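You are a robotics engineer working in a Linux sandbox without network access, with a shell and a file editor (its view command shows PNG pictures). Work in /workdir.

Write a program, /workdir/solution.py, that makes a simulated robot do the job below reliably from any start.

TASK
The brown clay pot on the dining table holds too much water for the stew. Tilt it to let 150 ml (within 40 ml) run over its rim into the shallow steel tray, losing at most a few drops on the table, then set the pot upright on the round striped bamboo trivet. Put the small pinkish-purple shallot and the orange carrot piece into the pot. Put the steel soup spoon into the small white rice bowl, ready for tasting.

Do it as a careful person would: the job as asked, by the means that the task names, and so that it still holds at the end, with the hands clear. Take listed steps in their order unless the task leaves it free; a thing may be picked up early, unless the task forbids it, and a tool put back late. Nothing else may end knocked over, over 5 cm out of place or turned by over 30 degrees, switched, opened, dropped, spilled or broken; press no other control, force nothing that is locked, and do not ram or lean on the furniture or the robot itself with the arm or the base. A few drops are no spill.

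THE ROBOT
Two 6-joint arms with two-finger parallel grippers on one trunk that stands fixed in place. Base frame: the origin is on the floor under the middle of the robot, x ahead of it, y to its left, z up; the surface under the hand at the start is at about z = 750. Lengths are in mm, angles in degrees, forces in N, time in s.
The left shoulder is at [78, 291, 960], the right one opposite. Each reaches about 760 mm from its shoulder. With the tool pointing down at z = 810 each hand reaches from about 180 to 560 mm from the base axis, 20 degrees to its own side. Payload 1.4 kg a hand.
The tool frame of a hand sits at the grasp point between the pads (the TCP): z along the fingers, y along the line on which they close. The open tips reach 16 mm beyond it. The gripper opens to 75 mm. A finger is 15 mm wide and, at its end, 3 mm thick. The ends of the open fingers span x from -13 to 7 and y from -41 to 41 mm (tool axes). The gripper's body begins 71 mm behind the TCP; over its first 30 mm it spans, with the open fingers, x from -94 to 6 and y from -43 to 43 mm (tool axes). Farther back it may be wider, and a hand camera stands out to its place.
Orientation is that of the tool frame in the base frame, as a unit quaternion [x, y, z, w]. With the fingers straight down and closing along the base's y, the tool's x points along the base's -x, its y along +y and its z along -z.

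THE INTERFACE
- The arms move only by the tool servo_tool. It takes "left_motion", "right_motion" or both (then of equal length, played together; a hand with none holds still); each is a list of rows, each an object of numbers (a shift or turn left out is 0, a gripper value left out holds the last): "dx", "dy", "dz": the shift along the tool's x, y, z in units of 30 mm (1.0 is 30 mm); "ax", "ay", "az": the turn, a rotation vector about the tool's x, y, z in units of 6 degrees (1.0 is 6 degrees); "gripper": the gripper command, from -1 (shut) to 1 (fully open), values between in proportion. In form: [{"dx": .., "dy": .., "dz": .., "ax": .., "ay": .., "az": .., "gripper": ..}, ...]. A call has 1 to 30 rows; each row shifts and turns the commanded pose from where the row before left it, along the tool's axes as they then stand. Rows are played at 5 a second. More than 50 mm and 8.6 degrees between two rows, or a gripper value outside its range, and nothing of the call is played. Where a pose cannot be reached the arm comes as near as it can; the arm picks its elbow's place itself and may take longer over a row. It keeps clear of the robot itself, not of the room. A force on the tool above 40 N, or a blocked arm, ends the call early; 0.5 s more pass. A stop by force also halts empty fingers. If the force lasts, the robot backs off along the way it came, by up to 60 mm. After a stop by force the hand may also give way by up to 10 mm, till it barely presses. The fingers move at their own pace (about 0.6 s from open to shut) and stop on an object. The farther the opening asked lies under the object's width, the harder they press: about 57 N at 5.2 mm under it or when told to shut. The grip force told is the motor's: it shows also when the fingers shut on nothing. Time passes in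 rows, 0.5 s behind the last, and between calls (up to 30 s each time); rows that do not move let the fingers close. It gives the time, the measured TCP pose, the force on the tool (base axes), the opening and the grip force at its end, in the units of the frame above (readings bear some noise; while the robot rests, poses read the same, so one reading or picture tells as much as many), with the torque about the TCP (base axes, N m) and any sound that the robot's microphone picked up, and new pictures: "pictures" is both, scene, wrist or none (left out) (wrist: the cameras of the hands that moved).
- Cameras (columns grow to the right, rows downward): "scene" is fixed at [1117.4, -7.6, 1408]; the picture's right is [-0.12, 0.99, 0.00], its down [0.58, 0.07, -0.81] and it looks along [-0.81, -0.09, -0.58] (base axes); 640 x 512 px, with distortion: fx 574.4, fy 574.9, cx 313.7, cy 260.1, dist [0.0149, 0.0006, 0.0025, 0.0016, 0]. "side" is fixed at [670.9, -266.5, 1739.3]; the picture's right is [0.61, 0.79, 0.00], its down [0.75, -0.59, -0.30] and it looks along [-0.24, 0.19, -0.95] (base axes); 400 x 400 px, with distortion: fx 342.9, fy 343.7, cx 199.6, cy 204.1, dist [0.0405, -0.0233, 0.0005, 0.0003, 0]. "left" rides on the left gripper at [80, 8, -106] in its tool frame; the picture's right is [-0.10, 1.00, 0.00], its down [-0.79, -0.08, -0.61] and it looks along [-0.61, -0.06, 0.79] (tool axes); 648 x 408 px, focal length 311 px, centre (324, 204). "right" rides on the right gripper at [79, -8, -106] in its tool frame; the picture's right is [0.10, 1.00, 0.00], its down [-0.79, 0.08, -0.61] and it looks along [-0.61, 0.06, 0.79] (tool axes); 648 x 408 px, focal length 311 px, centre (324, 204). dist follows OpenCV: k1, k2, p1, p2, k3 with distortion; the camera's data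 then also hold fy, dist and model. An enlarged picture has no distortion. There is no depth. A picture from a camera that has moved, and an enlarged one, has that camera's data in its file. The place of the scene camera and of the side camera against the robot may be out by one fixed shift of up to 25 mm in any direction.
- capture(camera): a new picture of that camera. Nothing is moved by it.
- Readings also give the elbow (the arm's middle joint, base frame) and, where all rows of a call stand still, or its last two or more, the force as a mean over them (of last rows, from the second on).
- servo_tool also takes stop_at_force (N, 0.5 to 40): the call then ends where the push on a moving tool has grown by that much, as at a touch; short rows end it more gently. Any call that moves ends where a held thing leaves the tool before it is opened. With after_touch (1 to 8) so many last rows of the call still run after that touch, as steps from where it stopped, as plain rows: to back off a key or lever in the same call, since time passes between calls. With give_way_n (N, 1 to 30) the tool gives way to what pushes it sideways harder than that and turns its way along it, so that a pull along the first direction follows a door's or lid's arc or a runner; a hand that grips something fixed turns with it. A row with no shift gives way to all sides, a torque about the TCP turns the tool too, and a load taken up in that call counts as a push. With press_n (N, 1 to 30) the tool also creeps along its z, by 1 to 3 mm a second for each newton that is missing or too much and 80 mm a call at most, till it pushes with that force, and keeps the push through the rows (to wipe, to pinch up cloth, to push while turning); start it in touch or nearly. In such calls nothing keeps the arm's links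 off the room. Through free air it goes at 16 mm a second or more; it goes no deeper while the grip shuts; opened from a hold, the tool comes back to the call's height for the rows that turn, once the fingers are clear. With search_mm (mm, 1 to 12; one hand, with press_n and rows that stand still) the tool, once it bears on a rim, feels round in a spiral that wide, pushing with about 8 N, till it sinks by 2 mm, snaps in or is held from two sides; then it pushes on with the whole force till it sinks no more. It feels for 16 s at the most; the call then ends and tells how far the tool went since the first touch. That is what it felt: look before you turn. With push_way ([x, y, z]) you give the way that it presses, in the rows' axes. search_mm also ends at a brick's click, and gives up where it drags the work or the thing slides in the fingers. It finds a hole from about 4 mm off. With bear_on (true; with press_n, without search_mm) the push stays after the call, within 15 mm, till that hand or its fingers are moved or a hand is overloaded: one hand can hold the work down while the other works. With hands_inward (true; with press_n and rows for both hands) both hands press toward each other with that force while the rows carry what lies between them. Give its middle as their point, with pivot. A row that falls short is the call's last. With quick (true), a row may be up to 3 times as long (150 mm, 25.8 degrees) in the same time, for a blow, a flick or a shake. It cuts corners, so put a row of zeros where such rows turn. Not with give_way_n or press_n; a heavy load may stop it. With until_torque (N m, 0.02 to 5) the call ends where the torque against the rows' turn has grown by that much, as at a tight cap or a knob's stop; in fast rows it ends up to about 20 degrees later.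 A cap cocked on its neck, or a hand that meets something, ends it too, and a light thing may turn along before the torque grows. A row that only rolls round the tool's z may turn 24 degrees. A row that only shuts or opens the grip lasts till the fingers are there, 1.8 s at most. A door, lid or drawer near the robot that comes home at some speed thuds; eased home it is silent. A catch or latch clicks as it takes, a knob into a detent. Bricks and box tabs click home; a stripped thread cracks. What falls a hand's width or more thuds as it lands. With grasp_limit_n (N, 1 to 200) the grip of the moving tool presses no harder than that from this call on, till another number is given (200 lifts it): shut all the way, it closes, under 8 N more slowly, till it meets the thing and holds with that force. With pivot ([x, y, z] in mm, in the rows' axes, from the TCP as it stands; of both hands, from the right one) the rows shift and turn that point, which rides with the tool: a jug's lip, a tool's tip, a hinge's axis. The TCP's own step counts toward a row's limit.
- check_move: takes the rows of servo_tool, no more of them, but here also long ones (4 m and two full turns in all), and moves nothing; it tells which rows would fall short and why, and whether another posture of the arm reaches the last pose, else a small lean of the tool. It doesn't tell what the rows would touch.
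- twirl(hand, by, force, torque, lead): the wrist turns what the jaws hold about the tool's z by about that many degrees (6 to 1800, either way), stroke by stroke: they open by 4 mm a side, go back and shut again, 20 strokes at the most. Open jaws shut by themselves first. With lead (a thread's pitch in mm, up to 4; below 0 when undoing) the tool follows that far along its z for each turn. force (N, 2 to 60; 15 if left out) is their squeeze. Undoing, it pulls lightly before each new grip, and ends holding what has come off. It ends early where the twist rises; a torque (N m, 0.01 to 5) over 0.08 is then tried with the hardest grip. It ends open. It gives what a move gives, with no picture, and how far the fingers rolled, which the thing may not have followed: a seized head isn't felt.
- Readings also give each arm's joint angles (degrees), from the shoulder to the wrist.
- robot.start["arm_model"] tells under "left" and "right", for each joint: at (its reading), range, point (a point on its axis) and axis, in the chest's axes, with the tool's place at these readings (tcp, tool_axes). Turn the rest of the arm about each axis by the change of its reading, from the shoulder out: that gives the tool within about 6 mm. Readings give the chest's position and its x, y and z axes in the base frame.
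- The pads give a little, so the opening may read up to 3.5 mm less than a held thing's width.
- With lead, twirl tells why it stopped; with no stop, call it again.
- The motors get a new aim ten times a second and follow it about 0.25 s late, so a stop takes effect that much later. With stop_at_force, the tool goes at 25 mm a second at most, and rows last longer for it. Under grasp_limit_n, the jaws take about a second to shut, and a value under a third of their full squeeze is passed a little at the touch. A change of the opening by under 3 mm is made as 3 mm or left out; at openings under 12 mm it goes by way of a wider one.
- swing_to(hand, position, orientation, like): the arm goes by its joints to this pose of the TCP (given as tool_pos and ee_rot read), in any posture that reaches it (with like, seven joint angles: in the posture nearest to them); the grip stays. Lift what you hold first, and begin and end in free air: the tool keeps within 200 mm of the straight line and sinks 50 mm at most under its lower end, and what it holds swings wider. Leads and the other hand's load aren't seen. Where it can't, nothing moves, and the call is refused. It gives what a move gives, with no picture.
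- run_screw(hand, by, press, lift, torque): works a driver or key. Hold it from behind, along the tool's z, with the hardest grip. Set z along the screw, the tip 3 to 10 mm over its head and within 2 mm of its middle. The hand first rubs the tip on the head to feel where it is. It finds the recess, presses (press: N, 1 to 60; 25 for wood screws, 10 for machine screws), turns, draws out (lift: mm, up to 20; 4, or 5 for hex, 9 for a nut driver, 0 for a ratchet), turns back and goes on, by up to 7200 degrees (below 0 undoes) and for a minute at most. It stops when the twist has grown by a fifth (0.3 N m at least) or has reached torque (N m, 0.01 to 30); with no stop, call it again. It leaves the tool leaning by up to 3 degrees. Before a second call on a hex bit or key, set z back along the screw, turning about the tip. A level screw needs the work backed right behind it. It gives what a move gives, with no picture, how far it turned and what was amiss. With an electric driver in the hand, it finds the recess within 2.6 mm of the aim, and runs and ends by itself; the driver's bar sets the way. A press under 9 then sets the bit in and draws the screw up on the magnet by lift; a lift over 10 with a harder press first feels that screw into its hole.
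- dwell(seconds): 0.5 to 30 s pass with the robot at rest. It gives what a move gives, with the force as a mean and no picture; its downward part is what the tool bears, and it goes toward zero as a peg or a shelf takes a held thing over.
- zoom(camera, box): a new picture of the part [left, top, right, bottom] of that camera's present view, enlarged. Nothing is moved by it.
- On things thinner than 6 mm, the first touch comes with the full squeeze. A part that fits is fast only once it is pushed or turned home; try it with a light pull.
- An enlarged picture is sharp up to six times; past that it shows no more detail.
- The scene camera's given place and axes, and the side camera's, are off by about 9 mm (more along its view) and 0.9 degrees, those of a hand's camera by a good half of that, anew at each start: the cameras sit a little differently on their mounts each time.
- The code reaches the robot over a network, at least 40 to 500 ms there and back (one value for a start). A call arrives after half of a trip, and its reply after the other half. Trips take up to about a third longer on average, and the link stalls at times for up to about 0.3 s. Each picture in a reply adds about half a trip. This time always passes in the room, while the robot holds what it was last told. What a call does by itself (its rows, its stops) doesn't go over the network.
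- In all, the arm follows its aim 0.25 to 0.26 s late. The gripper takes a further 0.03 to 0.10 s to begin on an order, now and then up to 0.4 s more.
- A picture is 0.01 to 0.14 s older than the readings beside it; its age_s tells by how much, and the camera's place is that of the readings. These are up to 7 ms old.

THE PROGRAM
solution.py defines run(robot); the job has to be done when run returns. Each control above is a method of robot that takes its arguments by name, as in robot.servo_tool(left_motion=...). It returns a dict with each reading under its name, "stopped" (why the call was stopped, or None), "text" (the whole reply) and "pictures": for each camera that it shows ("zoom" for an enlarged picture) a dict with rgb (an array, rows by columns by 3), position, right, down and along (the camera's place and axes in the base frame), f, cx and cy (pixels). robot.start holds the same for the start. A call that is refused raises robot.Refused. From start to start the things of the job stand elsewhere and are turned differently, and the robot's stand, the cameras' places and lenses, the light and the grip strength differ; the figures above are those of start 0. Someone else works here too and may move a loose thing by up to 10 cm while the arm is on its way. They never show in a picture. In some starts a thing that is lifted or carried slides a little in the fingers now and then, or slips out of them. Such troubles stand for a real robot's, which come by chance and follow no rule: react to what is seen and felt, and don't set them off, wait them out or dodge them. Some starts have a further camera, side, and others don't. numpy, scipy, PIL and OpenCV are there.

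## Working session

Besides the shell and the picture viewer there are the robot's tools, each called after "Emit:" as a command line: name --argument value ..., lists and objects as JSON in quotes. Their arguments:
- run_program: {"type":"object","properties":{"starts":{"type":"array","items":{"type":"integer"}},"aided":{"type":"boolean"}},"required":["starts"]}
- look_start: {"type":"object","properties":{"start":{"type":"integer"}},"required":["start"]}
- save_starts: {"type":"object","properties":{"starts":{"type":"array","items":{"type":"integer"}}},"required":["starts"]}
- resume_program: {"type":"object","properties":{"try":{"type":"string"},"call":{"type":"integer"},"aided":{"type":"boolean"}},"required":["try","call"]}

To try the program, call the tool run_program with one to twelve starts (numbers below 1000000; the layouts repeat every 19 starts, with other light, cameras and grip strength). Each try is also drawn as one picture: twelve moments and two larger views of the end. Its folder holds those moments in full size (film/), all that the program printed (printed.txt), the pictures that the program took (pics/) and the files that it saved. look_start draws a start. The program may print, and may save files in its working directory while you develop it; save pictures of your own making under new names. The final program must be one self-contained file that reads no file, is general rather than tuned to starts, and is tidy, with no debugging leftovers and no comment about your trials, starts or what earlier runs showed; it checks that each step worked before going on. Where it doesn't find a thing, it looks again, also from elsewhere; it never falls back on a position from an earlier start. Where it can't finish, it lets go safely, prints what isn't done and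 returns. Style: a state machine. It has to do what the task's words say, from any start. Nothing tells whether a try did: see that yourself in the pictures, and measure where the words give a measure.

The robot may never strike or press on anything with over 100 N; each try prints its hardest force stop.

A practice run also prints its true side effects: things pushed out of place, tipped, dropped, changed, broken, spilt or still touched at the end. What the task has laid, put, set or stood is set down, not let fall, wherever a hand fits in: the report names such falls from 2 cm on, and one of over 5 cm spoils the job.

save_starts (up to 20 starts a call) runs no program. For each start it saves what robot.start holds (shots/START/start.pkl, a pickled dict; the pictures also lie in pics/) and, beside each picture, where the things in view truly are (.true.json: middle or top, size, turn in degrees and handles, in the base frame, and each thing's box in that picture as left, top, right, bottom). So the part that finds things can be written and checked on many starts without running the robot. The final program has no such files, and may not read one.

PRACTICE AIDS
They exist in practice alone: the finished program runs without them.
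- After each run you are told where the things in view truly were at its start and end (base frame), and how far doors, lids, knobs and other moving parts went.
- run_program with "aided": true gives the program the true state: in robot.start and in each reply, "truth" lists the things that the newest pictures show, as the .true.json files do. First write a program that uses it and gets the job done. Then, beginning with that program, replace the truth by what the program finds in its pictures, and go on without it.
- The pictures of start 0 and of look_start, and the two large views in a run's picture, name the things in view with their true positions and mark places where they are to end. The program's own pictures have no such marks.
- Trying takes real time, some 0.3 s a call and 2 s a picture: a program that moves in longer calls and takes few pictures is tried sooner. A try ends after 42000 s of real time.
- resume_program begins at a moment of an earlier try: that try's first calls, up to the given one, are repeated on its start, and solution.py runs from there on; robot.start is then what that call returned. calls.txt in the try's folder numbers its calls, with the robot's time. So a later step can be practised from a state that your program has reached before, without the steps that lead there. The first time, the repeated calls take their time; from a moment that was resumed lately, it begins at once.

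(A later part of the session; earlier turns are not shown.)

```bash
cd /workdir/dev; cat src/40_arm.py; cat src/33_hand.py
```

```text
# ----------------------------------------------------------------------------
# Moving a soft arm, and knowing where its hand truly is.
# ----------------------------------------------------------------------------

FULL_OPENING, SHUT, CALL_ROWS = 75.0, 1.3, 30
FRICTION = np.array([0.2, 0.65, 0.45, 0.3, 0.33, 0.35])      # degrees by which a joint trails
NOMINAL_JOINTS = np.array([0.0, 28.0, 113.0, 39.0, 90.0, 0.0])
PARKED_JOINTS = np.array([-50.0, 0.0, 100.0, 70.0, 90.0, 0.0])
NO_LOAD = (0.0, np.zeros(3))

# The error of the readings: an offset of each joint, then a shift of the tool.
ERROR_SPREAD = np.array([0.5, 0.5, 0.4, 2.8, 2.0, 2.0, 1.0, 1.0, 1.5])
ERROR_WANDER = np.array([0.0, 0.1, 0.1, 0.5, 0.5, 0.3, 0.0, 0.0, 1.5])


class Trouble(Exception):
    """A step did not work out."""


def steps_for(poses, pace, turn_pace):
    """How many eased rows a way takes at no more than these mm and degrees a row."""
    lengths = np.array([apart(a, b) for a, b in zip(poses, poses[1:])]) * (len(poses) - 1)
    return max(2, int(np.ceil(1.5 * (lengths / [pace, turn_pace]).max())))


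class Arm:
    def __init__(self, robot, side):
        self.robot, self.side = robot, side
        self.take_in(robot.start)
        self.aim = self.read
        self.trim = np.zeros(6)
        self.load = NO_LOAD
        self.error, self.doubt = np.zeros(9), np.diag(ERROR_SPREAD ** 2)
        picture = robot.start["pictures"][side]
        self.eye = mount_error(picture, self.read, self.width) @ inverse(self.read) @ View(picture).frame

    def take_in(self, reply):
        self.read = shift(reply[self.side + "_tool_pos"])
        self.read[:3, :3] = Rotation.from_quat(reply[self.side + "_ee_rot"]).as_matrix()
        self.joints = joints_for(self.side, self.read)
        self.width, self.posture = reply[self.side + "_width"], reply[self.side + "_joint angles"]

    def drift(self, error):
        nominal = place(tool_at(self.side, [NOMINAL_JOINTS, NOMINAL_JOINTS + error[:6]]))
        return shift(error[6:] + nominal[0] - nominal[1])

    def hand_with(self, error):
        return self.drift(error) @ tool_at(self.side, self.joints + error[:6])

    @property
    def hand(self):
        return self.hand_with(self.error)

    def readings_for(self, poses):
        return joints_for(self.side, inverse(self.drift(self.error)) @ poses) - self.error[:6]

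    def leeway(self, poses):
        return leeway(self.side, self.readings_for(poses))

    def effort(self, poses):
        return np.abs(self.readings_for(poses) - self.joints).max(-1)

    def unsettle(self, amount):
        self.doubt = self.doubt + amount * np.diag(ERROR_WANDER ** 2)

    def align(self, pose, normal, height, vague=1.2):
        """Learns from a thing's true normal and its height (to vague mm); pose is where it seems to be.

        Returns the thing's pose as it seems afterwards.
        """
        relative = inverse(self.hand) @ pose

        def misfit(error):
            seen = self.hand_with(error) @ relative
            return np.r_[np.degrees(seen[:2, 2] - normal[:2]), seen[2, 3] - height]

        now = misfit(self.error)
        slopes = np.column_stack([(misfit(self.error + nudge) - now) * 100 for nudge in np.eye(9) / 100])
        expected = np.linalg.inv(slopes @ self.doubt @ slopes.T + np.diag([0.35, 0.35, vague]) ** 2)
        note('align', self.side, now, round(now @ expected @ now, 1))  #DEV
        if now @ expected @ now < 40:
            gain = self.doubt @ slopes.T @ expected
            self.error = self.error - gain @ now
            self.doubt = self.doubt - gain @ slopes @ self.doubt
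        else:
            self.unsettle(3.0)
        return self.hand @ relative

    def view(self):
        """A new picture from the hand's camera, with the fingers blanked."""
        view, hand = View(self.robot.capture(camera=self.side)["pictures"][self.side]), self.hand
        view.frame = hand @ self.eye
        for body in (*on_both_fingers(FINGER_HULL, self.width), PALM_HULL):
            view.hide(carry(hand, body))
        return view

    def play(self, rows, **options):
        for first in range(0, len(rows), CALL_ROWS):
            reply = self.robot.servo_tool(**{self.side + "_motion": rows[first:first + CALL_ROWS]}, **options)
            self.take_in(reply)
            if reply["stopped"]:
                self.load = self.load if self.width > SHUT else NO_LOAD
                self.rebase()
                raise Trouble(f"the {self.side} arm was stopped: {reply['stopped']}")

    def rebase(self):
        """After a move that fell short, commands the arm to stay where it is."""
        joints = np.clip(self.joints - sag(self.side, self.joints, *self.load), JOINT_LOW, JOINT_HIGH)
        self.aim, self.trim = tool_at(self.side, joints), np.zeros(6)
        orientation = Rotation.from_matrix(self.aim[:3, :3]).as_quat()
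        with contextlib.suppress(self.robot.Refused):
            self.take_in(self.robot.swing_to(hand=self.side, position=place(self.aim).tolist(),
                                             orientation=orientation.tolist(), like=list(self.posture)))

    def follow(self, poses, loads=None, opening=None, touching=False):
        """Takes the hand through poses, a row each, leading by what friction and load cost."""
        wanted = self.readings_for(np.asarray(poses))
        loads = loads or [self.load] * len(wanted)
        sags = sag(self.side, wanted, *map(np.array, zip(*loads)))
        lead = joints_for(self.side, self.aim) - self.joints + sag(self.side, self.joints, *self.load)
        steps, leads = np.diff(wanted, axis=0, prepend=[self.joints]), []
        for step in steps:
            lead = np.clip(lead + 3 * step, self.trim - FRICTION, self.trim + FRICTION)
            leads.append(lead)
        rows = []
        for aim in tool_at(self.side, wanted - sags + leads):
            distance, angle = apart(self.aim, aim)
            parts = int(max(distance / 49, angle / 8.4)) + 1
            for part in blend(self.aim, aim, np.arange(1, parts + 1) / parts):
                change, self.aim = inverse(self.aim) @ part, part
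                rows.append(dict(zip(("dx", "dy", "dz", "ax", "ay", "az"),
                                     np.r_[place(change) / 30, turn_of(change) / 6].tolist())))
        if opening is not None:
            rows[0]["gripper"] = 2 * opening / FULL_OPENING - 1
        self.load = loads[-1]
        self.unsettle(min(np.abs(steps.sum(0)).max() / 40, 1.5) + 0.05)
        self.play(rows)
        short = wanted[-1] - self.joints
        note('moved', self.side, len(rows), 'short', short, 'miss', place(poses[-1]) - place(self.hand), 'q', self.joints.round())  #DEV
        if np.any(np.greater(apart(poses[-1], self.hand), (35, 9) if touching else (22, 4.5))):
            self.rebase()
            raise Trouble(f"the {self.side} hand did not get where it was sent")
        if not touching:
            self.trim = np.clip(self.trim + np.clip(0.6 * short, -0.6, 0.6), -2.5, 2.5)

    def line(self, goal, pace=25.0, **options):
        start = self.hand
        self.follow(blend(start, goal, eased(steps_for([start, goal], pace, 6.0))), **options)

    def approach(self, goal, pace=25.0):
        """Comes onto the line of the goal's fingers early, and goes on along it."""
        start = self.hand
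        in_line = goal @ shift([0, 0, (inverse(goal) @ start)[2, 3]])
        share = eased(steps_for([start, goal], pace, 6.0) + int(apart(start, in_line)[0] / 5))
        self.follow(blend(in_line, goal, share) @ inverse(in_line) @ blend(start, in_line, np.minimum(3.5 * share, 1)))

    def travel(self, goal, **options):
        """Goes to a pose by way of the joints, in an arch that clears the things on the table."""
        if self.leeway(goal) < 0:
            raise Trouble(f"the {self.side} hand cannot reach that far")
        start = self.hand
        first, last = joints_for(self.side, np.array([start, goal]))
        arch = np.clip(880 - min(start[2, 3], goal[2, 3]), 0, apart(start, goal)[0] / 4)

        def way(share):
            poses = tool_at(self.side, first + share[:, None] * (last - first))
            poses[:, 2, 3] = start[2, 3] + share * (goal - start)[2, 3] + arch * np.sin(np.pi * share)
            return poses

        self.follow(way(eased(steps_for(way(np.linspace(0, 1, 9)), 48.0, 8.0))), **options)

    def lower(self, depth):
        """Sinks by that many mm, or till the hand or its load touches something."""
        step = dict(zip(("dx", "dy", "dz"), (-self.aim[2, :3] * depth / CALL_ROWS / 30).tolist()))
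        self.take_in(self.robot.servo_tool(**{self.side + "_motion": [step] * CALL_ROWS}, stop_at_force=12))
        self.rebase()

    def park(self):
        goal = tool_at(self.side, PARKED_JOINTS)
        if apart(self.hand, goal)[0] > 60:
            self.travel(goal)

    def grip(self, *openings, force=None):
        options = {} if force is None else {"grasp_limit_n": force}
        self.play([{"gripper": 2 * opening / FULL_OPENING - 1} for opening in openings], **options)


class FixedCamera:
    """A camera in the room. Its given place is corrected from what it sees."""

    def __init__(self, robot, name):
        self.robot, self.name = robot, name
        self.given = View(robot.start["pictures"][name])
        self.correction = np.eye(4)
        self.levelled = False

    def corrected(self, picture):
        view = View(picture)
        view.frame = self.correction @ view.frame
        return view

    def view(self):
        return self.corrected(self.robot.capture(camera=self.name)["pictures"][self.name])

    def close_up(self, point, radius):
        """An enlarged picture around a point; None if the point is out of view."""
        point = carry(inverse(self.correction), point)
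        middle, size = self.given.pixel(point), np.array(self.given.lab.shape[1::-1])
        if not (np.all(middle > 0) and np.all(middle < size)):
            return None
        half = radius * self.given.focal[0] / np.linalg.norm(point - place(self.given.frame))
        box = np.r_[np.maximum(middle - half, 0), np.minimum(middle + half, size)].astype(int).tolist()
        return self.corrected(self.robot.zoom(camera=self.name, box=box)["pictures"]["zoom"])

    def move(self, change):
        self.correction = change @ self.correction

    def level_by(self, seen, known):
        """Learns from a thing that stands upright at a known place."""
        self.move(shift(known) @ swing(seen[:3, 2], UP) @ shift(-place(seen)))
        self.levelled = True


# ----------------------------------------------------------------------------
# The hand's own shape, in the tool frame. A finger's y counts from its pad.
# ----------------------------------------------------------------------------

FINGER_TIP = 16.0
FINGER_FRONT = np.array([[5.5, 2.9, 15.0], [5.5, 7.8, -12.6], [5.5, 24.2, -51.7]])
FINGER_BACK = np.array([[-7.0, 0.0, 14.5], [-47.6, 2.4, -30.3]])
FINGER_END = np.array([[4.5, 0.8, 15.7], [4.5, 2.2, 15.7]])
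FINGER_HULL = np.array([[6, -0.5, 17], [6, 4, 17], [-8, -0.5, 16], [-8, 4, 16], [6, -0.5, -66], [6, 26, -50],
                        [6, 26, -66], [-49, 0, -29], [-75, 0, -66], [-75, 26, -66]])
PALM_HULL = np.array(list(itertools.product((-94, 8), (-52, 52), (-60, -80))))


def on_both_fingers(points, width):
    outer = np.asarray(points, float) + [0, width / 2, 0]
    return outer, outer * [1, -1, 1]


def finger_edge(profiles, step, _):
    inside, outside = slid(profiles, -0.5 / step), slid(profiles, 0.5 / step)
    body = slid(profiles, -1.2 / step)
    dark = ramp(chroma_of(body), 12, 6) * ramp(body[..., 0], 50, 35)
    return contrast(inside, outside) * dark * ramp(outside[..., 0] - inside[..., 0], -8, 0)


def finger_outline(width):
    points, normals, along = [], [], []
    for (a, b), outward, count in ((FINGER_FRONT[:2], (0, 1, 0), 10), (FINGER_FRONT[1:], (0, 1, 0), 14),
                                   (FINGER_BACK, (0, -1, 0), 16), (FINGER_END, (0.6, 0, 0.8), 4)):
        way = np.tile(unit(b - a), (count, 1))
        points += on_both_fingers(a + np.linspace(0.1, 0.9, count)[:, None] * (b - a), width)
        normals += on_both_fingers(unit(outward - way * (way[0] @ outward)), 0)
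        along += on_both_fingers(way, 0)
    return Outline(np.vstack(points), np.vstack(normals), finger_edge, np.vstack(along))


def mount_error(picture, hand, width):
    """How the camera sits off its given place, from where it sees the open fingers."""
    view = View(picture)
    view.frame = inverse(hand) @ view.frame
    fingers, support = finger_outline(width).fit([view], np.eye(4), [4, 4, 4, 0.4, 0.4, 0.4], 10)
    return inverse(fingers) if support > 0.6 else np.eye(4)
```

```bash
cd /workdir/dev; cat src/50_plans.py
```

```text
# ----------------------------------------------------------------------------
# Choosing grips and ways. Each plan rates many candidates and takes the best.
# ----------------------------------------------------------------------------

YAWS, LEANS = np.arange(0, 360, 10.0), (-16, -8, 0, 8, 15, 22, 30)
STAND_OFF = 85.0            # how far behind a grip the hand stops to look
CARRY_HEIGHT = 33.0         # of the pot's foot over the table
TRAY_FLOOR, POUR_GAP = TABLE + 2.0, 4.0
RIM_GRIP_DEPTH, RIM_OPENING = 17.0, 34.0
PINCHED_RADIUS = 70.0       # from the pads to the middle of the pot whose wall they pinch

# Bodies are rows of x, y, z and radius.
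HAND_BODY = np.array([[80, 0, -106, 30], [45, 0, -125, 25], [-10, 35, -75, 18], [-10, -35, -75, 18],
                      [-78, 35, -75, 18], [-78, -35, -75, 18], [-44, 0, -170, 45]], float)
POT_BODY = np.c_[np.vstack([ring(AROUND, POT_OUTSIDE - POT_FOOT, POT_FOOT - POT_HEIGHT),
                            ring(AROUND, POT_OUTSIDE - POT_FOOT, -POT_FOOT),
                            patch((-98, 98), (-20, 0, 20)) - 14 * UP]), np.full(2 * len(AROUND) + 6, POT_FOOT)]
BOWL_INSIDE = np.array([[0, -50], [32, -50], [42, -44], [52, -33], [61, -18], [70, 0], [74, 0]], float)


def finger_body(width):
    line = np.linspace(0, 1, 4)[:, None]
    edges = [a + line * (b - a) for a, b in (FINGER_FRONT[:2], FINGER_FRONT[1:], FINGER_BACK)]
    points = np.vstack(on_both_fingers(np.vstack(edges), width))
    return np.c_[points, np.ones(len(points))]


def without(things, *kinds):
    return {kind: pose for kind, pose in things.items() if kind not in kinds}


def beside(kind, local):
    """How far points, in a thing's frame, are from its footprint."""
    def box(half):
        return np.linalg.norm(np.maximum(np.abs(local[..., :2]) - half, 0), axis=-1)

    out = np.hypot(local[..., 0], local[..., 1])
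    if kind is POT:
        return np.minimum(out - POT_OUTSIDE, np.maximum(box((HANDLE_FAR, HANDLE_HALF)), local[..., 2] + HANDLE_DROP))
    return box(TRAY_HALF[:2]) if kind is TRAY else box((68, 18)) if kind is SPOON else out - kind.radius


def clearance(poses, body, things):
    """How far a body stays from the robot's shelf and from things, taken as solid."""
    points = spread_out(poses, body)
    gaps = [off_shelf(points)]
    for kind, pose in things.items():
        local = carry(inverse(pose), points)
        gaps.append(np.hypot(np.maximum(beside(kind, local), 0), np.maximum(local[..., 2], 0)))
    return (np.min(gaps, 0) - body[:, 3]).min(-1)


def room_in_bowl(poses, body, bowl):
    local = carry(inverse(bowl), spread_out(poses, body))
    out = np.hypot(local[..., 0], local[..., 1])
    over = 0.7 * (local[..., 2] - np.interp(out, *BOWL_INSIDE.T))
    return (np.maximum(over, out - BOWL_INSIDE[-1, 0]) - body[:, 3]).min(-1)


def merit(margin, ample):
    """Near 0 for an ample margin, -1 for none, and far lower for a negative one."""
    share = np.asarray(margin) / ample
    return -np.maximum(1 - share, 0) ** 2 - 10.0 * (share < 0) + 0.02 * np.minimum(share, 2)


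FEASIBLE = -5.0


def backed(grip):
    return grip @ shift([0, 0, -STAND_OFF])


def reach_merit(arm, grips):
    return merit(np.minimum(arm.leeway(grips), arm.leeway(backed(grips))) - 2, 14)


def rim_grip(hand, lean):
    """The tool's pose in the pot's frame when it pinches the rim at +x."""
    leaning = pointing_down(90.0 * hand, lean)
    crossings = []
    for edge in (FINGER_FRONT[:2], FINGER_BACK):
        a, b = edge * [1, 0, 1]
        low, high = a @ leaning[2, :3], b @ leaning[2, :3]
        crossings.append(a + (b - a) * (RIM_GRIP_DEPTH - low) / (high - low))
    return shift([POT_RIM - 0.7, 0, 0]) @ leaning @ shift(-np.mean(crossings, 0))


def pouring(tray, direction, lip, tilt):
    """The pot's pose when it tilts toward a direction, with its foot just over the tray's floor."""
    gap = np.maximum(POUR_GAP, CARRY_HEIGHT - 2 - 95 * np.tan(np.radians(tilt)))
    over = shift([*tray[:2, 3], TRAY_FLOOR + POT_FOOT]) @ spin("z", direction)
    corner = np.array([POT_OUTSIDE - POT_FOOT, 0, POT_FOOT - POT_HEIGHT])
    return over @ shift(np.multiply.outer(gap, UP) - [12, 0, 0]) @ spin("y", tilt) @ shift(-corner) @ spin("z", -lip)


def pour_merits(arm, grip, lip, things):
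    """How well each direction suits. Spray flies sideways, so the tray's length should lie across it."""
    tray, others = things[TRAY], without(things, TRAY)
    pots = np.array([pouring(tray, YAWS, lip, tilt) for tilt in (0.0, 15.0, 28.0, 42.0)])
    hands, along = pots @ grip, np.cos(np.radians(YAWS - yaw_of(tray))) ** 2
    return (merit(arm.leeway(hands).min(0) - 4, 16) + merit(clearance(hands, HAND_BODY, things).min(0), 25)
            + merit(clearance(pots, POT_BODY, others).min(0), 15) - 0.8 * along)


def standing(spot, base):
    return shift([spot[0], spot[1], base + POT_HEIGHT]) @ spin("z", YAWS)


def on_trivet(trivet):
    """The pot's poses on the trivet: on its middle, unless that lies too near the robot's shelf."""
    ahead = np.clip(SHELF_FRONT + POT_OUTSIDE + 7 - trivet[0, 3], 0, 20)
    return standing(place(trivet) + [ahead, 0, 0], TABLE + TRIVET_HEIGHT)


def stand_merits(arm, pots, grip, things):
    """How well the pot can be set down in each of these poses, and the hand be drawn back."""
    hands = pots @ grip
    free = np.min([arm.leeway(pose) for pose in (hands, raised(hands, CARRY_HEIGHT), backed(hands))], 0)
    room = np.minimum(clearance(pots, POT_BODY, things), clearance(raised(pots, CARRY_HEIGHT), POT_BODY, things))
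    return merit(free - 5, 12) + merit(room + 3, 25) + merit(clearance(hands, HAND_BODY, things), 20)


def plan_pot_grip(arms, things, to_pour):
    """The arm, the rim grip in the pot's frame and the lip that suit what is still to do."""
    pot, others, plans = things[POT], without(things, POT), []
    trivet = on_trivet(things[TRIVET])
    for arm, hand, lean in itertools.product(arms, (-1, 1), (20.0, 25.0, 30.0, 35.0)):
        pinch = rim_grip(hand, lean)
        pour = pour_merits(arm, pinch, 180.0, others).max() if to_pour else 0.0
        if pour < FEASIBLE:
            continue
        for angle in np.r_[60:121:15, 240:301:15]:
            grip = spin("z", angle) @ pinch
            take = (reach_merit(arm, pot @ grip) + merit(clearance(pot @ grip, HAND_BODY, others), 20)
                    + max(merit(arm.leeway(raised(pot @ grip, CARRY_HEIGHT)) - 2, 14), -2.0))
            if take > FEASIBLE:
                stand = max(stand_merits(arm, trivet, grip, without(others, TRIVET)).max(), -1.5)
                wish = -0.015 * (lean - 20) - 0.005 * abs(wrap(angle - 90, 180))
                plans.append((take + pour + stand + wish, arm, grip, angle + 180.0))
    if not plans:
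        raise Trouble("no hand can reach the pot and do the pouring")
    note('pot plan', max(p[0] for p in plans))  #DEV
    return max(plans, key=lambda plan: plan[0])[1:]


def plan_carry(arm, start, goal, grip, things):
    """A level way for the pot, bowed and turned as reach and the other things demand."""
    side = np.cross(UP, unit(place(goal) - place(start)))
    turned = wrap(yaw_of(goal) - yaw_of(start))

    def way(share, bow, angle):
        rise = np.minimum(4 * share, 1) if goal[2, 3] > start[2, 3] else share
        straight = place(start) + np.c_[share, share, rise] * (place(goal) - place(start))
        leaning = turn(np.outer(1 - share, turn_of(inverse(upright(start)) @ start)))
        return (shift(straight + np.outer(4 * share * (1 - share), bow * side))
                @ spin("z", yaw_of(start) + share * angle) @ leaning)

    def worth(choice):
        pots = way(np.linspace(0, 1, 21), *choice)
        hands = pots @ grip
        jump = np.abs(np.diff(arm.readings_for(hands), axis=0)).max()
        return (merit(arm.leeway(hands).min() - 2, 10) + merit(clearance(pots[2:-2], POT_BODY, things).min(), 25)
                + merit(clearance(hands, HAND_BODY, things).min(), 20) + merit(90 - jump, 60)
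                - 0.002 * abs(choice[0]) - 0.001 * abs(choice[1]))

    best = max(itertools.product(np.arange(-120, 121, 20), (turned, turned - np.copysign(360, turned))), key=worth)
    note('carry', best, worth(best))  #DEV
    if worth(best) < FEASIBLE:
        raise Trouble("there is no free way for the pot")
    count = steps_for(way(np.linspace(0, 1, 9), *best), 36.0, 7.5) + 3
    return way(eased(count) if count <= CALL_ROWS else np.r_[0.6 * eased(CALL_ROWS), 0.6 + 0.4 * eased(20)], *best)


def free_spots(near):
    """Places on the middle of the table, with a merit for lying near a place known to be free."""
    spots = np.vstack([near * [1, 1, 0], patch(np.arange(330, 531, 40), np.arange(-80, 81, 40))])
    return spots, -0.001 * np.linalg.norm((spots - near)[:, :2], axis=1)


def plan_pot_rest(arm, taker, grip, things, near):
    """Where to stand the pot on the table so that the taker can pick it up."""
    plans = []
    for spot, wish in zip(*free_spots(near)):
        pots = standing(spot, TABLE)
        grips = [spin("z", angle) @ rim_grip(hand, 25.0) for angle in (90, 270) for hand in (-1, 1)]
        merits = (stand_merits(arm, pots, grip, things) + wish
                  + np.max([reach_merit(taker, pots @ other) for other in grips], 0))
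        plans.append((merits.max(), pots[np.argmax(merits)]))
    worth, pose = max(plans, key=lambda plan: plan[0])
    if worth < FEASIBLE:
        raise Trouble("there is no free place for the pot")
    return pose


def downward(point, pad, yaws=YAWS, leans=LEANS, sways=(0,)):
    """Hand poses, for each yaw, lean and sway, that put a point of the hand on a point in the room."""
    yaws, leans, sways = np.transpose(list(itertools.product(yaws, leans, sways)))
    return shift(point) @ pointing_down(yaws, leans, sways) @ shift(-np.asarray(pad, float)), leans, sways


def plan_vantage(arm, spot, distance, things):
    """The merit, the arm and the pose for a steep look at a spot."""
    poses, leans, _ = downward(spot, (15 - distance / 6, 0, distance))
    merits = (merit(arm.leeway(poses) - 2, 14) + merit(clearance(poses, HAND_BODY, things), 20)
              - 0.01 * np.abs(leans + 6) - 0.002 * arm.effort(poses))
    return merits.max(), arm, poses[np.argmax(merits)]


def food_opening(food):
    return food.width + 19.0


FOOD_PAD = (-3, 0, 9)       # where the middle of a piece of food lies between the pads


def plan_food_grip(arm, food, items, things):
    """The best grip on a piece of food across its length, and its merit."""
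    item, fingers = items[food], finger_body(food_opening(food))
    turns = YAWS if food.length < 1.3 * food.width else np.array([-10, 0, 10, 170, 180, 190])
    grips, leans, sways = downward(place(item), FOOD_PAD, yaw_of(item) + turns, sways=(-10, -5, 0, 5, 10))
    way_in = np.min([room_in_bowl(grips @ shift([0, 0, -back]), fingers, things[BOWL]) for back in (20, 35, 50)], 0)
    merits = (reach_merit(arm, grips) + merit(clearance(grips, HAND_BODY, things), 20)
              + merit(way_in - 1, 14) + merit(room_in_bowl(grips, fingers, things[BOWL]) + 10, 14)
              + merit(clearance(grips, fingers, without(things, BOWL)) + 8, 14)
              - 0.003 * np.abs(leans - 8) - 0.008 * np.abs(sways) - 0.001 * arm.effort(backed(grips)))
    if len(turns) < len(YAWS):
        merits -= 0.02 * np.abs(wrap(heading(grips[:, :2, 1]) + 90 - yaw_of(item), 180))
    for other, pose in without(items, food).items():
        local = carry(inverse(pose), spread_out(grips, fingers))
        local[..., 0] = np.maximum(np.abs(local[..., 0]) - (other.length - other.width) / 2, 0)
        merits += merit(np.linalg.norm(local, axis=-1).min(-1) - other.width / 2 + 6, 20)
    return grips[np.argmax(merits)], merits.max()


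def plan_food_drop(arm, food, items, things):
    """The grip's pose just over the pot's floor, away from the food that lies there, and its merit."""
    pot = things[POT]
    away = sum((place(pot) - place(pose) for pose in without(items, food).values() if span(pose, pot) < POT_RIM),
               0.01 * (place(things[BOWL]) - place(pot)))
    point = place(pot) + ring(heading(away), 22.0, POT_FLOOR + food.width / 2 + 8)
    grips, leans, sways = downward(point, FOOD_PAD, sways=(-12, 0, 12))
    local = carry(inverse(pot), spread_out(grips, finger_body(food_opening(food))))
    room = np.maximum(POT_INSIDE - np.hypot(local[..., 0], local[..., 1]), local[..., 2]).min(-1)
    merits = (reach_merit(arm, grips) + merit(clearance(grips, HAND_BODY, things), 20) + merit(room, 18)
              - 0.004 * np.abs(leans - 8) - 0.008 * np.abs(sways) - 0.002 * arm.effort(backed(grips)))
    return grips[np.argmax(merits)], merits.max()


SPOON_OPENING = 34.0
SPOON_GRIPS = downward((-6, 0, -5), (-2, 0, 10.5), (0, 180), sways=(-8, 0, 8))[0]


def spoon_take_merits(arm, spoons, grip, things):
    hands = spoons @ grip
    return (reach_merit(arm, hands) + merit(clearance(hands, HAND_BODY, things), 20)
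            + merit(clearance(hands, finger_body(SPOON_OPENING), without(things, POT)) + 6, 12)
            - 0.006 * abs(np.degrees(np.arcsin(grip[2, 0])) + 10) - 1.5 * abs(grip[2, 1]))


def spoon_in_bowl(bowl, yaws):
    """The spoon's poses with its scoop on the bowl's floor and its handle on the rim."""
    scoop = shift([8, 0, BOWL_INSIDE[0, 1] + 8]) @ spin("y", 29.0) @ shift([-44, 0, SPOON.height])
    return shift(place(bowl)) @ spin("z", yaws) @ scoop


def plan_spoon_lay(arm, grip, things):
    """The best pose in the bowl for the held spoon, and its merit."""
    spoons = spoon_in_bowl(things[BOWL], YAWS)
    hands = spoons @ grip
    overlook = np.degrees(np.arcsin(unit(place(backed(hands) @ arm.eye) - place(things[BOWL]))[:, 2]))
    merits = (reach_merit(arm, hands) + merit(clearance(hands, HAND_BODY, things), 20)
              + merit(room_in_bowl(hands, finger_body(SPOON_OPENING), things[BOWL]), 10)
              + merit(overlook - 18, 12) - 0.002 * arm.effort(backed(hands)))
    return spoons[np.argmax(merits)], merits.max()


def plan_spoon_grip(arms, things):
    """The arm and the grip, in the spoon's frame; best is one that also reaches the bowl."""
    others, plans = without(things, SPOON), []
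    for arm, grip in itertools.product(arms, SPOON_GRIPS):
        take = spoon_take_merits(arm, things[SPOON], grip, others)
        if take > FEASIBLE:
            plans.append((take + max(plan_spoon_lay(arm, grip, others)[1], -1.6), arm, grip))
    if not plans:
        raise Trouble("no hand can reach the spoon")
    return max(plans, key=lambda plan: plan[0])[1:]


def plan_spoon_rest(arm, taker, grip, things, near):
    """Where to lay the spoon on the table so that the taker can pick it up."""
    body, plans = np.array([[-55, 0, -5, 14], [0, 0, -5, 14], [44, 0, -5, 24]], float), []
    for spot, wish in zip(*free_spots(near)):
        spoons = shift(spot + UP * (TABLE + SPOON.height)) @ spin("z", YAWS)
        merits = (spoon_take_merits(arm, spoons, grip, things) + merit(clearance(spoons, body, things), 40) + wish
                  + np.max([spoon_take_merits(taker, spoons, other, things) for other in SPOON_GRIPS[1::3]], 0))
        plans.append((merits.max(), spoons[np.argmax(merits)]))
    worth, pose = max(plans, key=lambda plan: plan[0])
    if worth < FEASIBLE:
        raise Trouble("there is no free place for the spoon")
    return pose
```

```bash
cd /workdir/dev; cat src/30_views.py src/35_things.py
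```

```text
# ----------------------------------------------------------------------------
# Pictures, and fitting known outlines to them.
# ----------------------------------------------------------------------------


class View:
    """A picture in Lab colours with its camera. Hidden pixels hold NaN."""

    def __init__(self, picture):
        axes = np.column_stack([picture[k] for k in ("right", "down", "along")])
        self.frame = shift(picture["position"])
        self.frame[:3, :3] = Rotation.from_matrix(axes).as_matrix()
        self.focal = np.array([picture["f"], picture.get("fy", picture["f"])])
        self.centre = np.array([picture["cx"], picture["cy"]]) - 0.5
        self.distortion = picture.get("dist", np.zeros(5))
        rgb = cv2.GaussianBlur(picture["rgb"].astype(np.float32) / 255, (0, 0), 0.6)
        self.lab = cv2.cvtColor(rgb, cv2.COLOR_RGB2LAB)

    def pixel(self, points):
        local = carry(inverse(self.frame), points)
        depth = np.where(local[..., 2] > 10, local[..., 2], np.nan)
        x, y = local[..., 0] / depth, local[..., 1] / depth
        k1, k2, p1, p2, _ = self.distortion
        r2 = x * x + y * y
        gain = np.where(r2 < 4, 1 + k1 * r2 + k2 * r2 * r2, np.nan)
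        bent = np.stack([x * gain + 2 * p1 * x * y + p2 * (r2 + 2 * x * x),
                         y * gain + 2 * p2 * x * y + p1 * (r2 + 2 * y * y)], -1)
        return bent * self.focal + self.centre

    def ray(self, pixel):
        flat = (np.asarray(pixel, float) - self.centre) / self.focal
        return unit(np.insert(flat, 2, 1.0, axis=-1)) @ self.frame[:3, :3].T

    def on_level(self, pixel, z):
        ray, eye = self.ray(pixel), place(self.frame)
        return eye + ray * (z - eye[2]) / ray[..., 2:]

    def behind(self, points):
        """Which pixels lie behind a convex body with these corners."""
        corners, mask = self.pixel(points), np.zeros(self.lab.shape[:2], np.uint8)
        corners = np.rint(corners[np.isfinite(corners).all(-1)]).astype(np.int32)
        if len(corners) > 2:
            cv2.fillConvexPoly(mask, cv2.convexHull(corners), 1)
        return mask > 0

    def hide(self, points):
        self.lab[self.behind(points)] = np.nan

    def show_only(self, points):
        self.lab[~self.behind(points)] = np.nan

    def colours(self, points):
        """The colours at a grid (rows by columns) of points in the room."""
        grid = np.nan_to_num(self.pixel(points), nan=-9).clip(-9, 9999).astype(np.float32)
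        return cv2.remap(self.lab, grid, None, cv2.INTER_LINEAR, borderValue=(np.nan,) * 3)


def ramp(value, low, high):
    """0 up to low, 1 from high on (or the reverse), and 0 for NaN."""
    return np.nan_to_num(np.clip((value - low) / (high - low), 0, 1))


def hue_of(lab):
    return np.degrees(np.arctan2(lab[..., 2], lab[..., 1]))


def chroma_of(lab):
    return np.hypot(lab[..., 1], lab[..., 2])


def saturation_of(lab):
    return chroma_of(lab) / (lab[..., 0] + 16)


def slid(profiles, steps):
    """Each profile's value that many samples farther along."""
    index = np.arange(profiles.shape[1]) + np.rint(steps).astype(int)
    return profiles[np.arange(len(profiles))[:, None], index.clip(0, profiles.shape[1] - 1)]


def contrast(a, b, half=8.0):
    size = np.nan_to_num(np.linalg.norm(a - b, axis=-1))
    return size / (size + half)


def consensus(evidence, offsets, slopes, spread, slack, draws=1500):
    """The x for which the offsets slopes @ x collect the most evidence.

    Each row of evidence is a search line across an outline. x has a normal
    prior with the given spread. Returns x and the evidence met on each line.
    """
    lines, step = np.arange(len(evidence)), offsets[1] - offsets[0]
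    width = 2 * int(slack / step) + 1
    crest = ndimage.maximum_filter1d(evidence, max(width, 3), axis=1)
    tolerant = ndimage.uniform_filter1d(crest, width, axis=1)
    line, column = np.nonzero((evidence == crest) & (evidence > 0.05))
    if len(line) < 8:
        return np.zeros(len(spread)), np.zeros(len(lines))
    prior = np.diag((slack / np.asarray(spread, float)) ** 2)

    def met(x):
        index = np.rint((x @ slopes.T - offsets[0]) / step).astype(int)
        inside = (index >= 0) & (index < len(offsets))
        return tolerant[lines, index.clip(0, len(offsets) - 1)] * inside

    def worth(x):
        return met(x).mean(-1) * np.exp(-0.01 * ((x / spread) ** 2).sum(-1))

    strength = evidence[line, column]
    odds = strength.astype(float) ** 3
    drawn = np.random.default_rng(0).choice(len(line), (draws, len(spread)), p=odds / odds.sum())
    a, b = slopes[line[drawn]], offsets[column[drawn]]
    across = a.transpose(0, 2, 1)
    x = np.linalg.solve(across @ a + prior, across @ b[..., None])[..., 0]
    x = np.vstack([x[np.argsort(-worth(x))[:12]], np.zeros(len(spread))])

    padded = np.pad(evidence, ((0, 0), (1, 1)), mode="edge")
    before, after = padded[line, column], padded[line, column + 2]
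    finer = 0.5 * (after - before) / np.maximum(2 * strength - before - after, 1e-6)
    a, b = slopes[line], offsets[column] + step * finer
    for softness in (2.0, 1.5, 1.0, 1.0, 1.0):
        weight = strength * np.exp(-0.5 * ((x @ a.T - b) / (softness * slack)) ** 2)
        across = a.T * weight[:, None, :]
        x = np.linalg.solve(across @ a + prior / 4, across @ b[:, None])[..., 0]
    best = x[np.argmax(worth(x))]
    return best, met(best)


class Outline:
    """Points with outward normals in a thing's frame, and how its edge looks."""

    def __init__(self, points, normals, evidence, along=None, far_evidence=None):
        self.points, self.normals, self.evidence, self.far_evidence = points, normals, evidence, far_evidence
        self.along = np.cross(UP, normals) if along is None else along

    def search(self, view, pose, offsets, least_scale):
        """The evidence across each point, how a small motion moves it, and whether it is in view.

        The search lines are foreshortened as the thing's plane is, but to no less than least_scale.
        """
        points, normals = carry(pose, self.points), carry(attitude(pose), self.normals)
        along, eye = carry(attitude(pose), self.along), place(view.frame) - points
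        across = unit(np.cross(eye, along))
        gain = (across * normals).sum(-1, keepdims=True)
        across, gain = across * np.sign(gain), np.maximum(np.abs(gain), 0.2)
        scale = np.maximum(gain, least_scale)
        lines = points[:, None] + offsets[:, None] * (scale * across)[:, None]
        profiles = np.mean([view.colours(lines + d * along[:, None]) for d in (-0.8, 0, 0.8)], 0)
        slopes = np.hstack([across, np.radians(np.cross(points - place(pose), across))]) / scale
        step = (offsets[1] - offsets[0]) * scale / gain
        pixel = np.linalg.norm(eye, axis=-1, keepdims=True) / view.focal[0] / gain
        evidence = self.evidence(profiles, step, pixel)
        if self.far_evidence is not None:
            far = -(eye * normals).sum(-1) > 0.3 * (eye @ pose[:3, 2])
            evidence[far] = self.far_evidence(profiles[far], step[far], pixel[far])
        return evidence, slopes, np.isfinite(profiles[:, len(offsets) // 2, 0])

    def fit(self, views, pose, spread, reach, least=0.7):
        """Refines a pose; spread is its doubt (x, y, z, then turns about them).

        Returns the pose and the share of the outline in view that the pictures
        confirm, where at least the share given is taken to be in view.
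        """
        spread = np.maximum(np.asarray(spread, float), 1e-3)
        for length, slack, least_scale in ((reach, 0.4 + reach / 16, 0.75), (5.0, 0.7, 0.6), (2.0, 0.4, 0.4)):
            offsets = np.arange(-length - 4, length + 4, min(slack / 2, 0.28))
            evidence, slopes, seen = zip(*(self.search(view, pose, offsets, least_scale) for view in views))
            x, met = consensus(np.vstack(evidence), offsets, np.vstack(slopes), spread, slack)
            pose = shift(place(pose) + x[:3]) @ turn(x[3:]) @ attitude(pose)
        confirmed = (met.reshape(len(views), -1).max(0) > 0.3).mean()
        return pose, confirmed / max(np.any(seen, 0).mean(), least)


# ----------------------------------------------------------------------------
# What the things look like. The frame of each is at the middle of its top.
# ----------------------------------------------------------------------------

TABLE = 750.0
POT_RIM, POT_WALL, POT_HEIGHT = 73.2, 2.7, 60.0
BOWL_RIM, BOWL_HEIGHT = 72.0, 63.0
TRIVET_RIM, TRIVET_HEIGHT = 83.0, 8.0
TRAY_HALF, TRAY_CORNER, TRAY_HEIGHT = np.array([130.0, 90.0, 0.0]), 16.0, 18.0


def clay(lab):
    return ramp(lab[..., 1], 5, 11) * ramp(hue_of(lab), 64, 54) * ramp(hue_of(lab), 5, 20)


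def neutral(lab):
    return ramp(chroma_of(lab), 17, 10)


def white(lab):
    return neutral(lab) * ramp(lab[..., 0], 45, 62)


def steel(lab):
    return neutral(lab) * ramp(lab[..., 0], 25, 45)


def maroon(lab):
    return ramp(lab[..., 1], 5, 11) * ramp(hue_of(lab), 52, 40) * ramp(lab[..., 0], 62, 50)


def straw(lab):
    return ramp(lab[..., 2], 12, 22) * ramp(lab[..., 0], 45, 58) * ramp(hue_of(lab), 62, 72)


def widened(plan, size):
    return cv2.dilate(plan.astype(np.float32), np.ones((size, size), np.uint8))


def step_across(profiles, step, pixel):
    """The change of colour at each sample; samples lie step mm apart, and a pixel is that many mm long."""
    reach = np.maximum(0.55, 0.8 * pixel) / step
    return contrast(slid(profiles, -reach), slid(profiles, reach))


def pot_edge(profiles, step, _):
    """The rim is a narrow band of clay with an edge on both sides."""
    middle = step_across(np.dstack([profiles, 30 * saturation_of(profiles)]), step, 0.0)
    inner, outer = slid(middle, -POT_WALL / 2 / step), slid(middle, POT_WALL / 2 / step)
    band = 0.3 * (inner + outer) + 0.8 * np.sqrt(inner * outer) - 0.4 * middle
    return ramp(profiles[..., 1], 2, 7) * ramp(hue_of(profiles), 68, 55) * band.clip(0)


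def far_pot_edge(profiles, step, pixel):
    """Across the pot its deep red wall ends at the lighter rim, which may be too thin to show as a band."""
    band = pot_edge(profiles, step, pixel) * (0.2 + 0.8 * ramp(saturation_of(slid(profiles, -3.2 / step)), 0.25, 0.5))
    wall, edge, rim = (slid(profiles, (reach * pixel - POT_WALL / 2) / step) for reach in (-2.0, -0.8, 0.8))
    lighter = (rim[..., 0] - edge[..., 0]).clip(0)
    ending = np.nan_to_num(lighter / (lighter + 10)) * ramp(saturation_of(wall), 0.25, 0.45) * ramp(hue_of(wall), 64, 54)
    thin = ramp(pixel, 0.7, 1.1)
    return thin * ending + (1 - thin) * band


def bounded(tint, inset):
    """The edge of a patch of one tint, judged by the colours near it."""
    def evidence(profiles, step, pixel):
        reach = np.maximum(inset, 1.3 * pixel) / step
        inside, outside = tint(slid(profiles, -reach)), tint(slid(profiles, reach))
        return step_across(profiles, step, pixel) * inside * (1 - 0.5 * outside)
    return evidence


def circle(radius, evidence, far_evidence=None):
    angles = np.arange(0, 360, 3.0)
    return Outline(ring(angles, radius), ring(angles), evidence, far_evidence=far_evidence)


def tray_outline():
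    points, normals = [], []
    core = TRAY_HALF - [TRAY_CORNER, TRAY_CORNER, 0]
    corners = [core * [x, y, 0] for x, y in ((1, 1), (-1, 1), (-1, -1), (1, -1))]
    for k, corner in enumerate(corners):
        arc = 90.0 * k + np.array([15, 45, 75])
        side = np.linspace(corner, corners[(k + 1) % 4], 28 if k % 2 == 0 else 20)
        normals += [ring(arc), np.tile(ring(90.0 * k + 90), (len(side), 1))]
        points += [np.tile(corner, (3, 1)), side]
    normals = np.vstack(normals)
    return Outline(np.vstack(points) + TRAY_CORNER * normals, normals, bounded(steel, 1.0))


def spoon_outline():
    """The scoop lies at +x, and the handle slopes from it down to the table."""
    arc = np.linspace(-155, 155, 24)
    points = [ring(arc) * [23.7, 17.8, 0] + [44.3, 0, 0], [[-67.6, y, -5.5] for y in (-3, 0, 3)]]
    normals = [unit(ring(arc) / [23.7, 17.8, 1]), np.tile([-1.0, 0, 0], (3, 1))]
    for side in (-1, 1):
        points.append(np.linspace([-64, 5.3 * side, -5.5], [16, 5.3 * side, -1.0], 14))
        normals.append(np.tile([0, side, 0], (14, 1)))
    return Outline(np.vstack(points), np.vstack(normals), bounded(neutral, 1.2))


def patch(xs, ys):
    return np.array([[x, y, 0.0] for x in xs for y in ys])


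@dataclass(frozen=True, eq=False)
class Kind:
    name: str
    height: float           # of its top over the table
    radius: float           # of the circle that holds it
    outline: Outline
    tint: Callable          # how well each place of a plan view has its colour
    tinted: np.ndarray      # points that show that colour
    period: float = 0.0     # the turn after which it looks the same; 0 if round
    grain: float = 3.0      # mm a pixel in the plan view


AROUND = np.arange(0, 360, 15.0)
POT = Kind("pot", POT_HEIGHT, 112, circle(POT_RIM, pot_edge, far_pot_edge),
           lambda plan: widened(clay(plan), 3), ring(AROUND, POT_RIM))
BOWL = Kind("rice bowl", BOWL_HEIGHT, 73, circle(BOWL_RIM, bounded(white, 1.5)),
            white, ring(AROUND, 58))
TRIVET = Kind("trivet", TRIVET_HEIGHT - 2, 84, circle(TRIVET_RIM, bounded(maroon, 1.5)),
              lambda plan: widened(maroon(plan), 7) * widened(straw(plan), 9),
              np.vstack([ring(AROUND, 62), ring(AROUND[::3], 30)]))
TRAY = Kind("tray", TRAY_HEIGHT, 152, tray_outline(), steel,
            patch(np.linspace(-100, 100, 6), np.linspace(-60, 60, 4)), 180)
SPOON = Kind("spoon", 10.0, 70, spoon_outline(), lambda plan: widened(neutral(plan), 2),
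             np.vstack([patch(np.linspace(-58, 14, 9), [0]), patch((32, 44, 56), (-8, 0, 8))]),
             360, 2.0)
SPOON_EDGES = Outline(SPOON.outline.points, SPOON.outline.normals, step_across)      # against the white bowl


def edge_plans(plan, bins=12):
    """For each of some directions, how clearly an edge faces that way near each place."""
    seen = np.isfinite(plan[..., 0])
    lab = np.nan_to_num(plan) * np.float32([1, 1.5, 1.5])
    slope = (cv2.Scharr(lab, -1, 1, 0) + 1j * cv2.Scharr(lab, -1, 0, 1)) / 32
    doubled = (slope ** 2).sum(-1) * ndimage.binary_erosion(seen, np.ones((3, 3)))
    size = np.sqrt(np.abs(doubled))
    facing = [np.cos(np.angle(doubled) - 2 * np.pi * k / bins).clip(0) ** 3 for k in range(bins)]
    return [cv2.blur(widened(f * size / (size + 4), 3), (3, 3)) for f in facing], seen


def likely_poses(view, kind, middle, half, count=3):
    """Where a thing's outline and colour best match a plan view at the height of middle."""
    margin = int(kind.radius / kind.grain) + 2
    xs, ys = (middle[k] + kind.grain * np.arange(-int(half[k] / kind.grain) - margin,
                                                 int(half[k] / kind.grain) + margin + 1) for k in (0, 1))
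    plan = view.colours(np.stack(np.broadcast_arrays(xs, ys[:, None], middle[2]), -1))
    edges, seen = edge_plans(plan)
    edges = [np.where(seen, e, np.float32(0.15)) for e in edges]
    tint = np.where(seen, kind.tint(plan), 0.4).astype(np.float32)

    def mean_over(plans, points):
        cells = margin + np.rint(points[:, :2] / kind.grain).astype(int)
        rows, columns = len(ys) - 2 * margin, len(xs) - 2 * margin
        return sum(p[y:y + rows, x:x + columns] for p, (x, y) in zip(plans, cells)) / len(cells)

    yaws, scores = np.arange(0, kind.period or 1, 5.0), []
    for yaw in yaws:
        turned = spin("z", yaw)
        bins = np.rint(heading(carry(turned, kind.outline.normals[::2])) / 180 * len(edges)).astype(int)
        scores.append(mean_over([edges[b % len(edges)] for b in bins], carry(turned, kind.outline.points[::2]))
                      * mean_over(itertools.repeat(tint), carry(turned, kind.tinted)))
    best, which = np.max(scores, 0), np.argmax(scores, 0)
    peaks = np.argwhere(best == widened(best, 2 * int(15 / kind.grain) + 1))
    peaks = peaks[np.argsort(-best[tuple(peaks.T)])[:count]]
    return [(shift([xs[x + margin], ys[y + margin], middle[2]]) @ spin("z", yaws[which[y, x]]),
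             best[y, x]) for y, x in peaks]


def best_match(view, kind, middle, half, spread, reach):
    """The likeliest pose of a thing in a picture, the support for its outline, and its match's score."""
    best = None, 0.0, 0.0
    for rise in (0.0, spread[2], -spread[2]):
        for rough, score in likely_poses(view, kind, middle + rise * UP, half):
            if score > max(best[1] * best[2], 0.1):
                pose, support = kind.outline.fit([view], rough, spread, reach)
                best = max(best, (pose, support, score), key=lambda match: match[1] * match[2])
        if best[1] > 0.85:
            break
    return best
```

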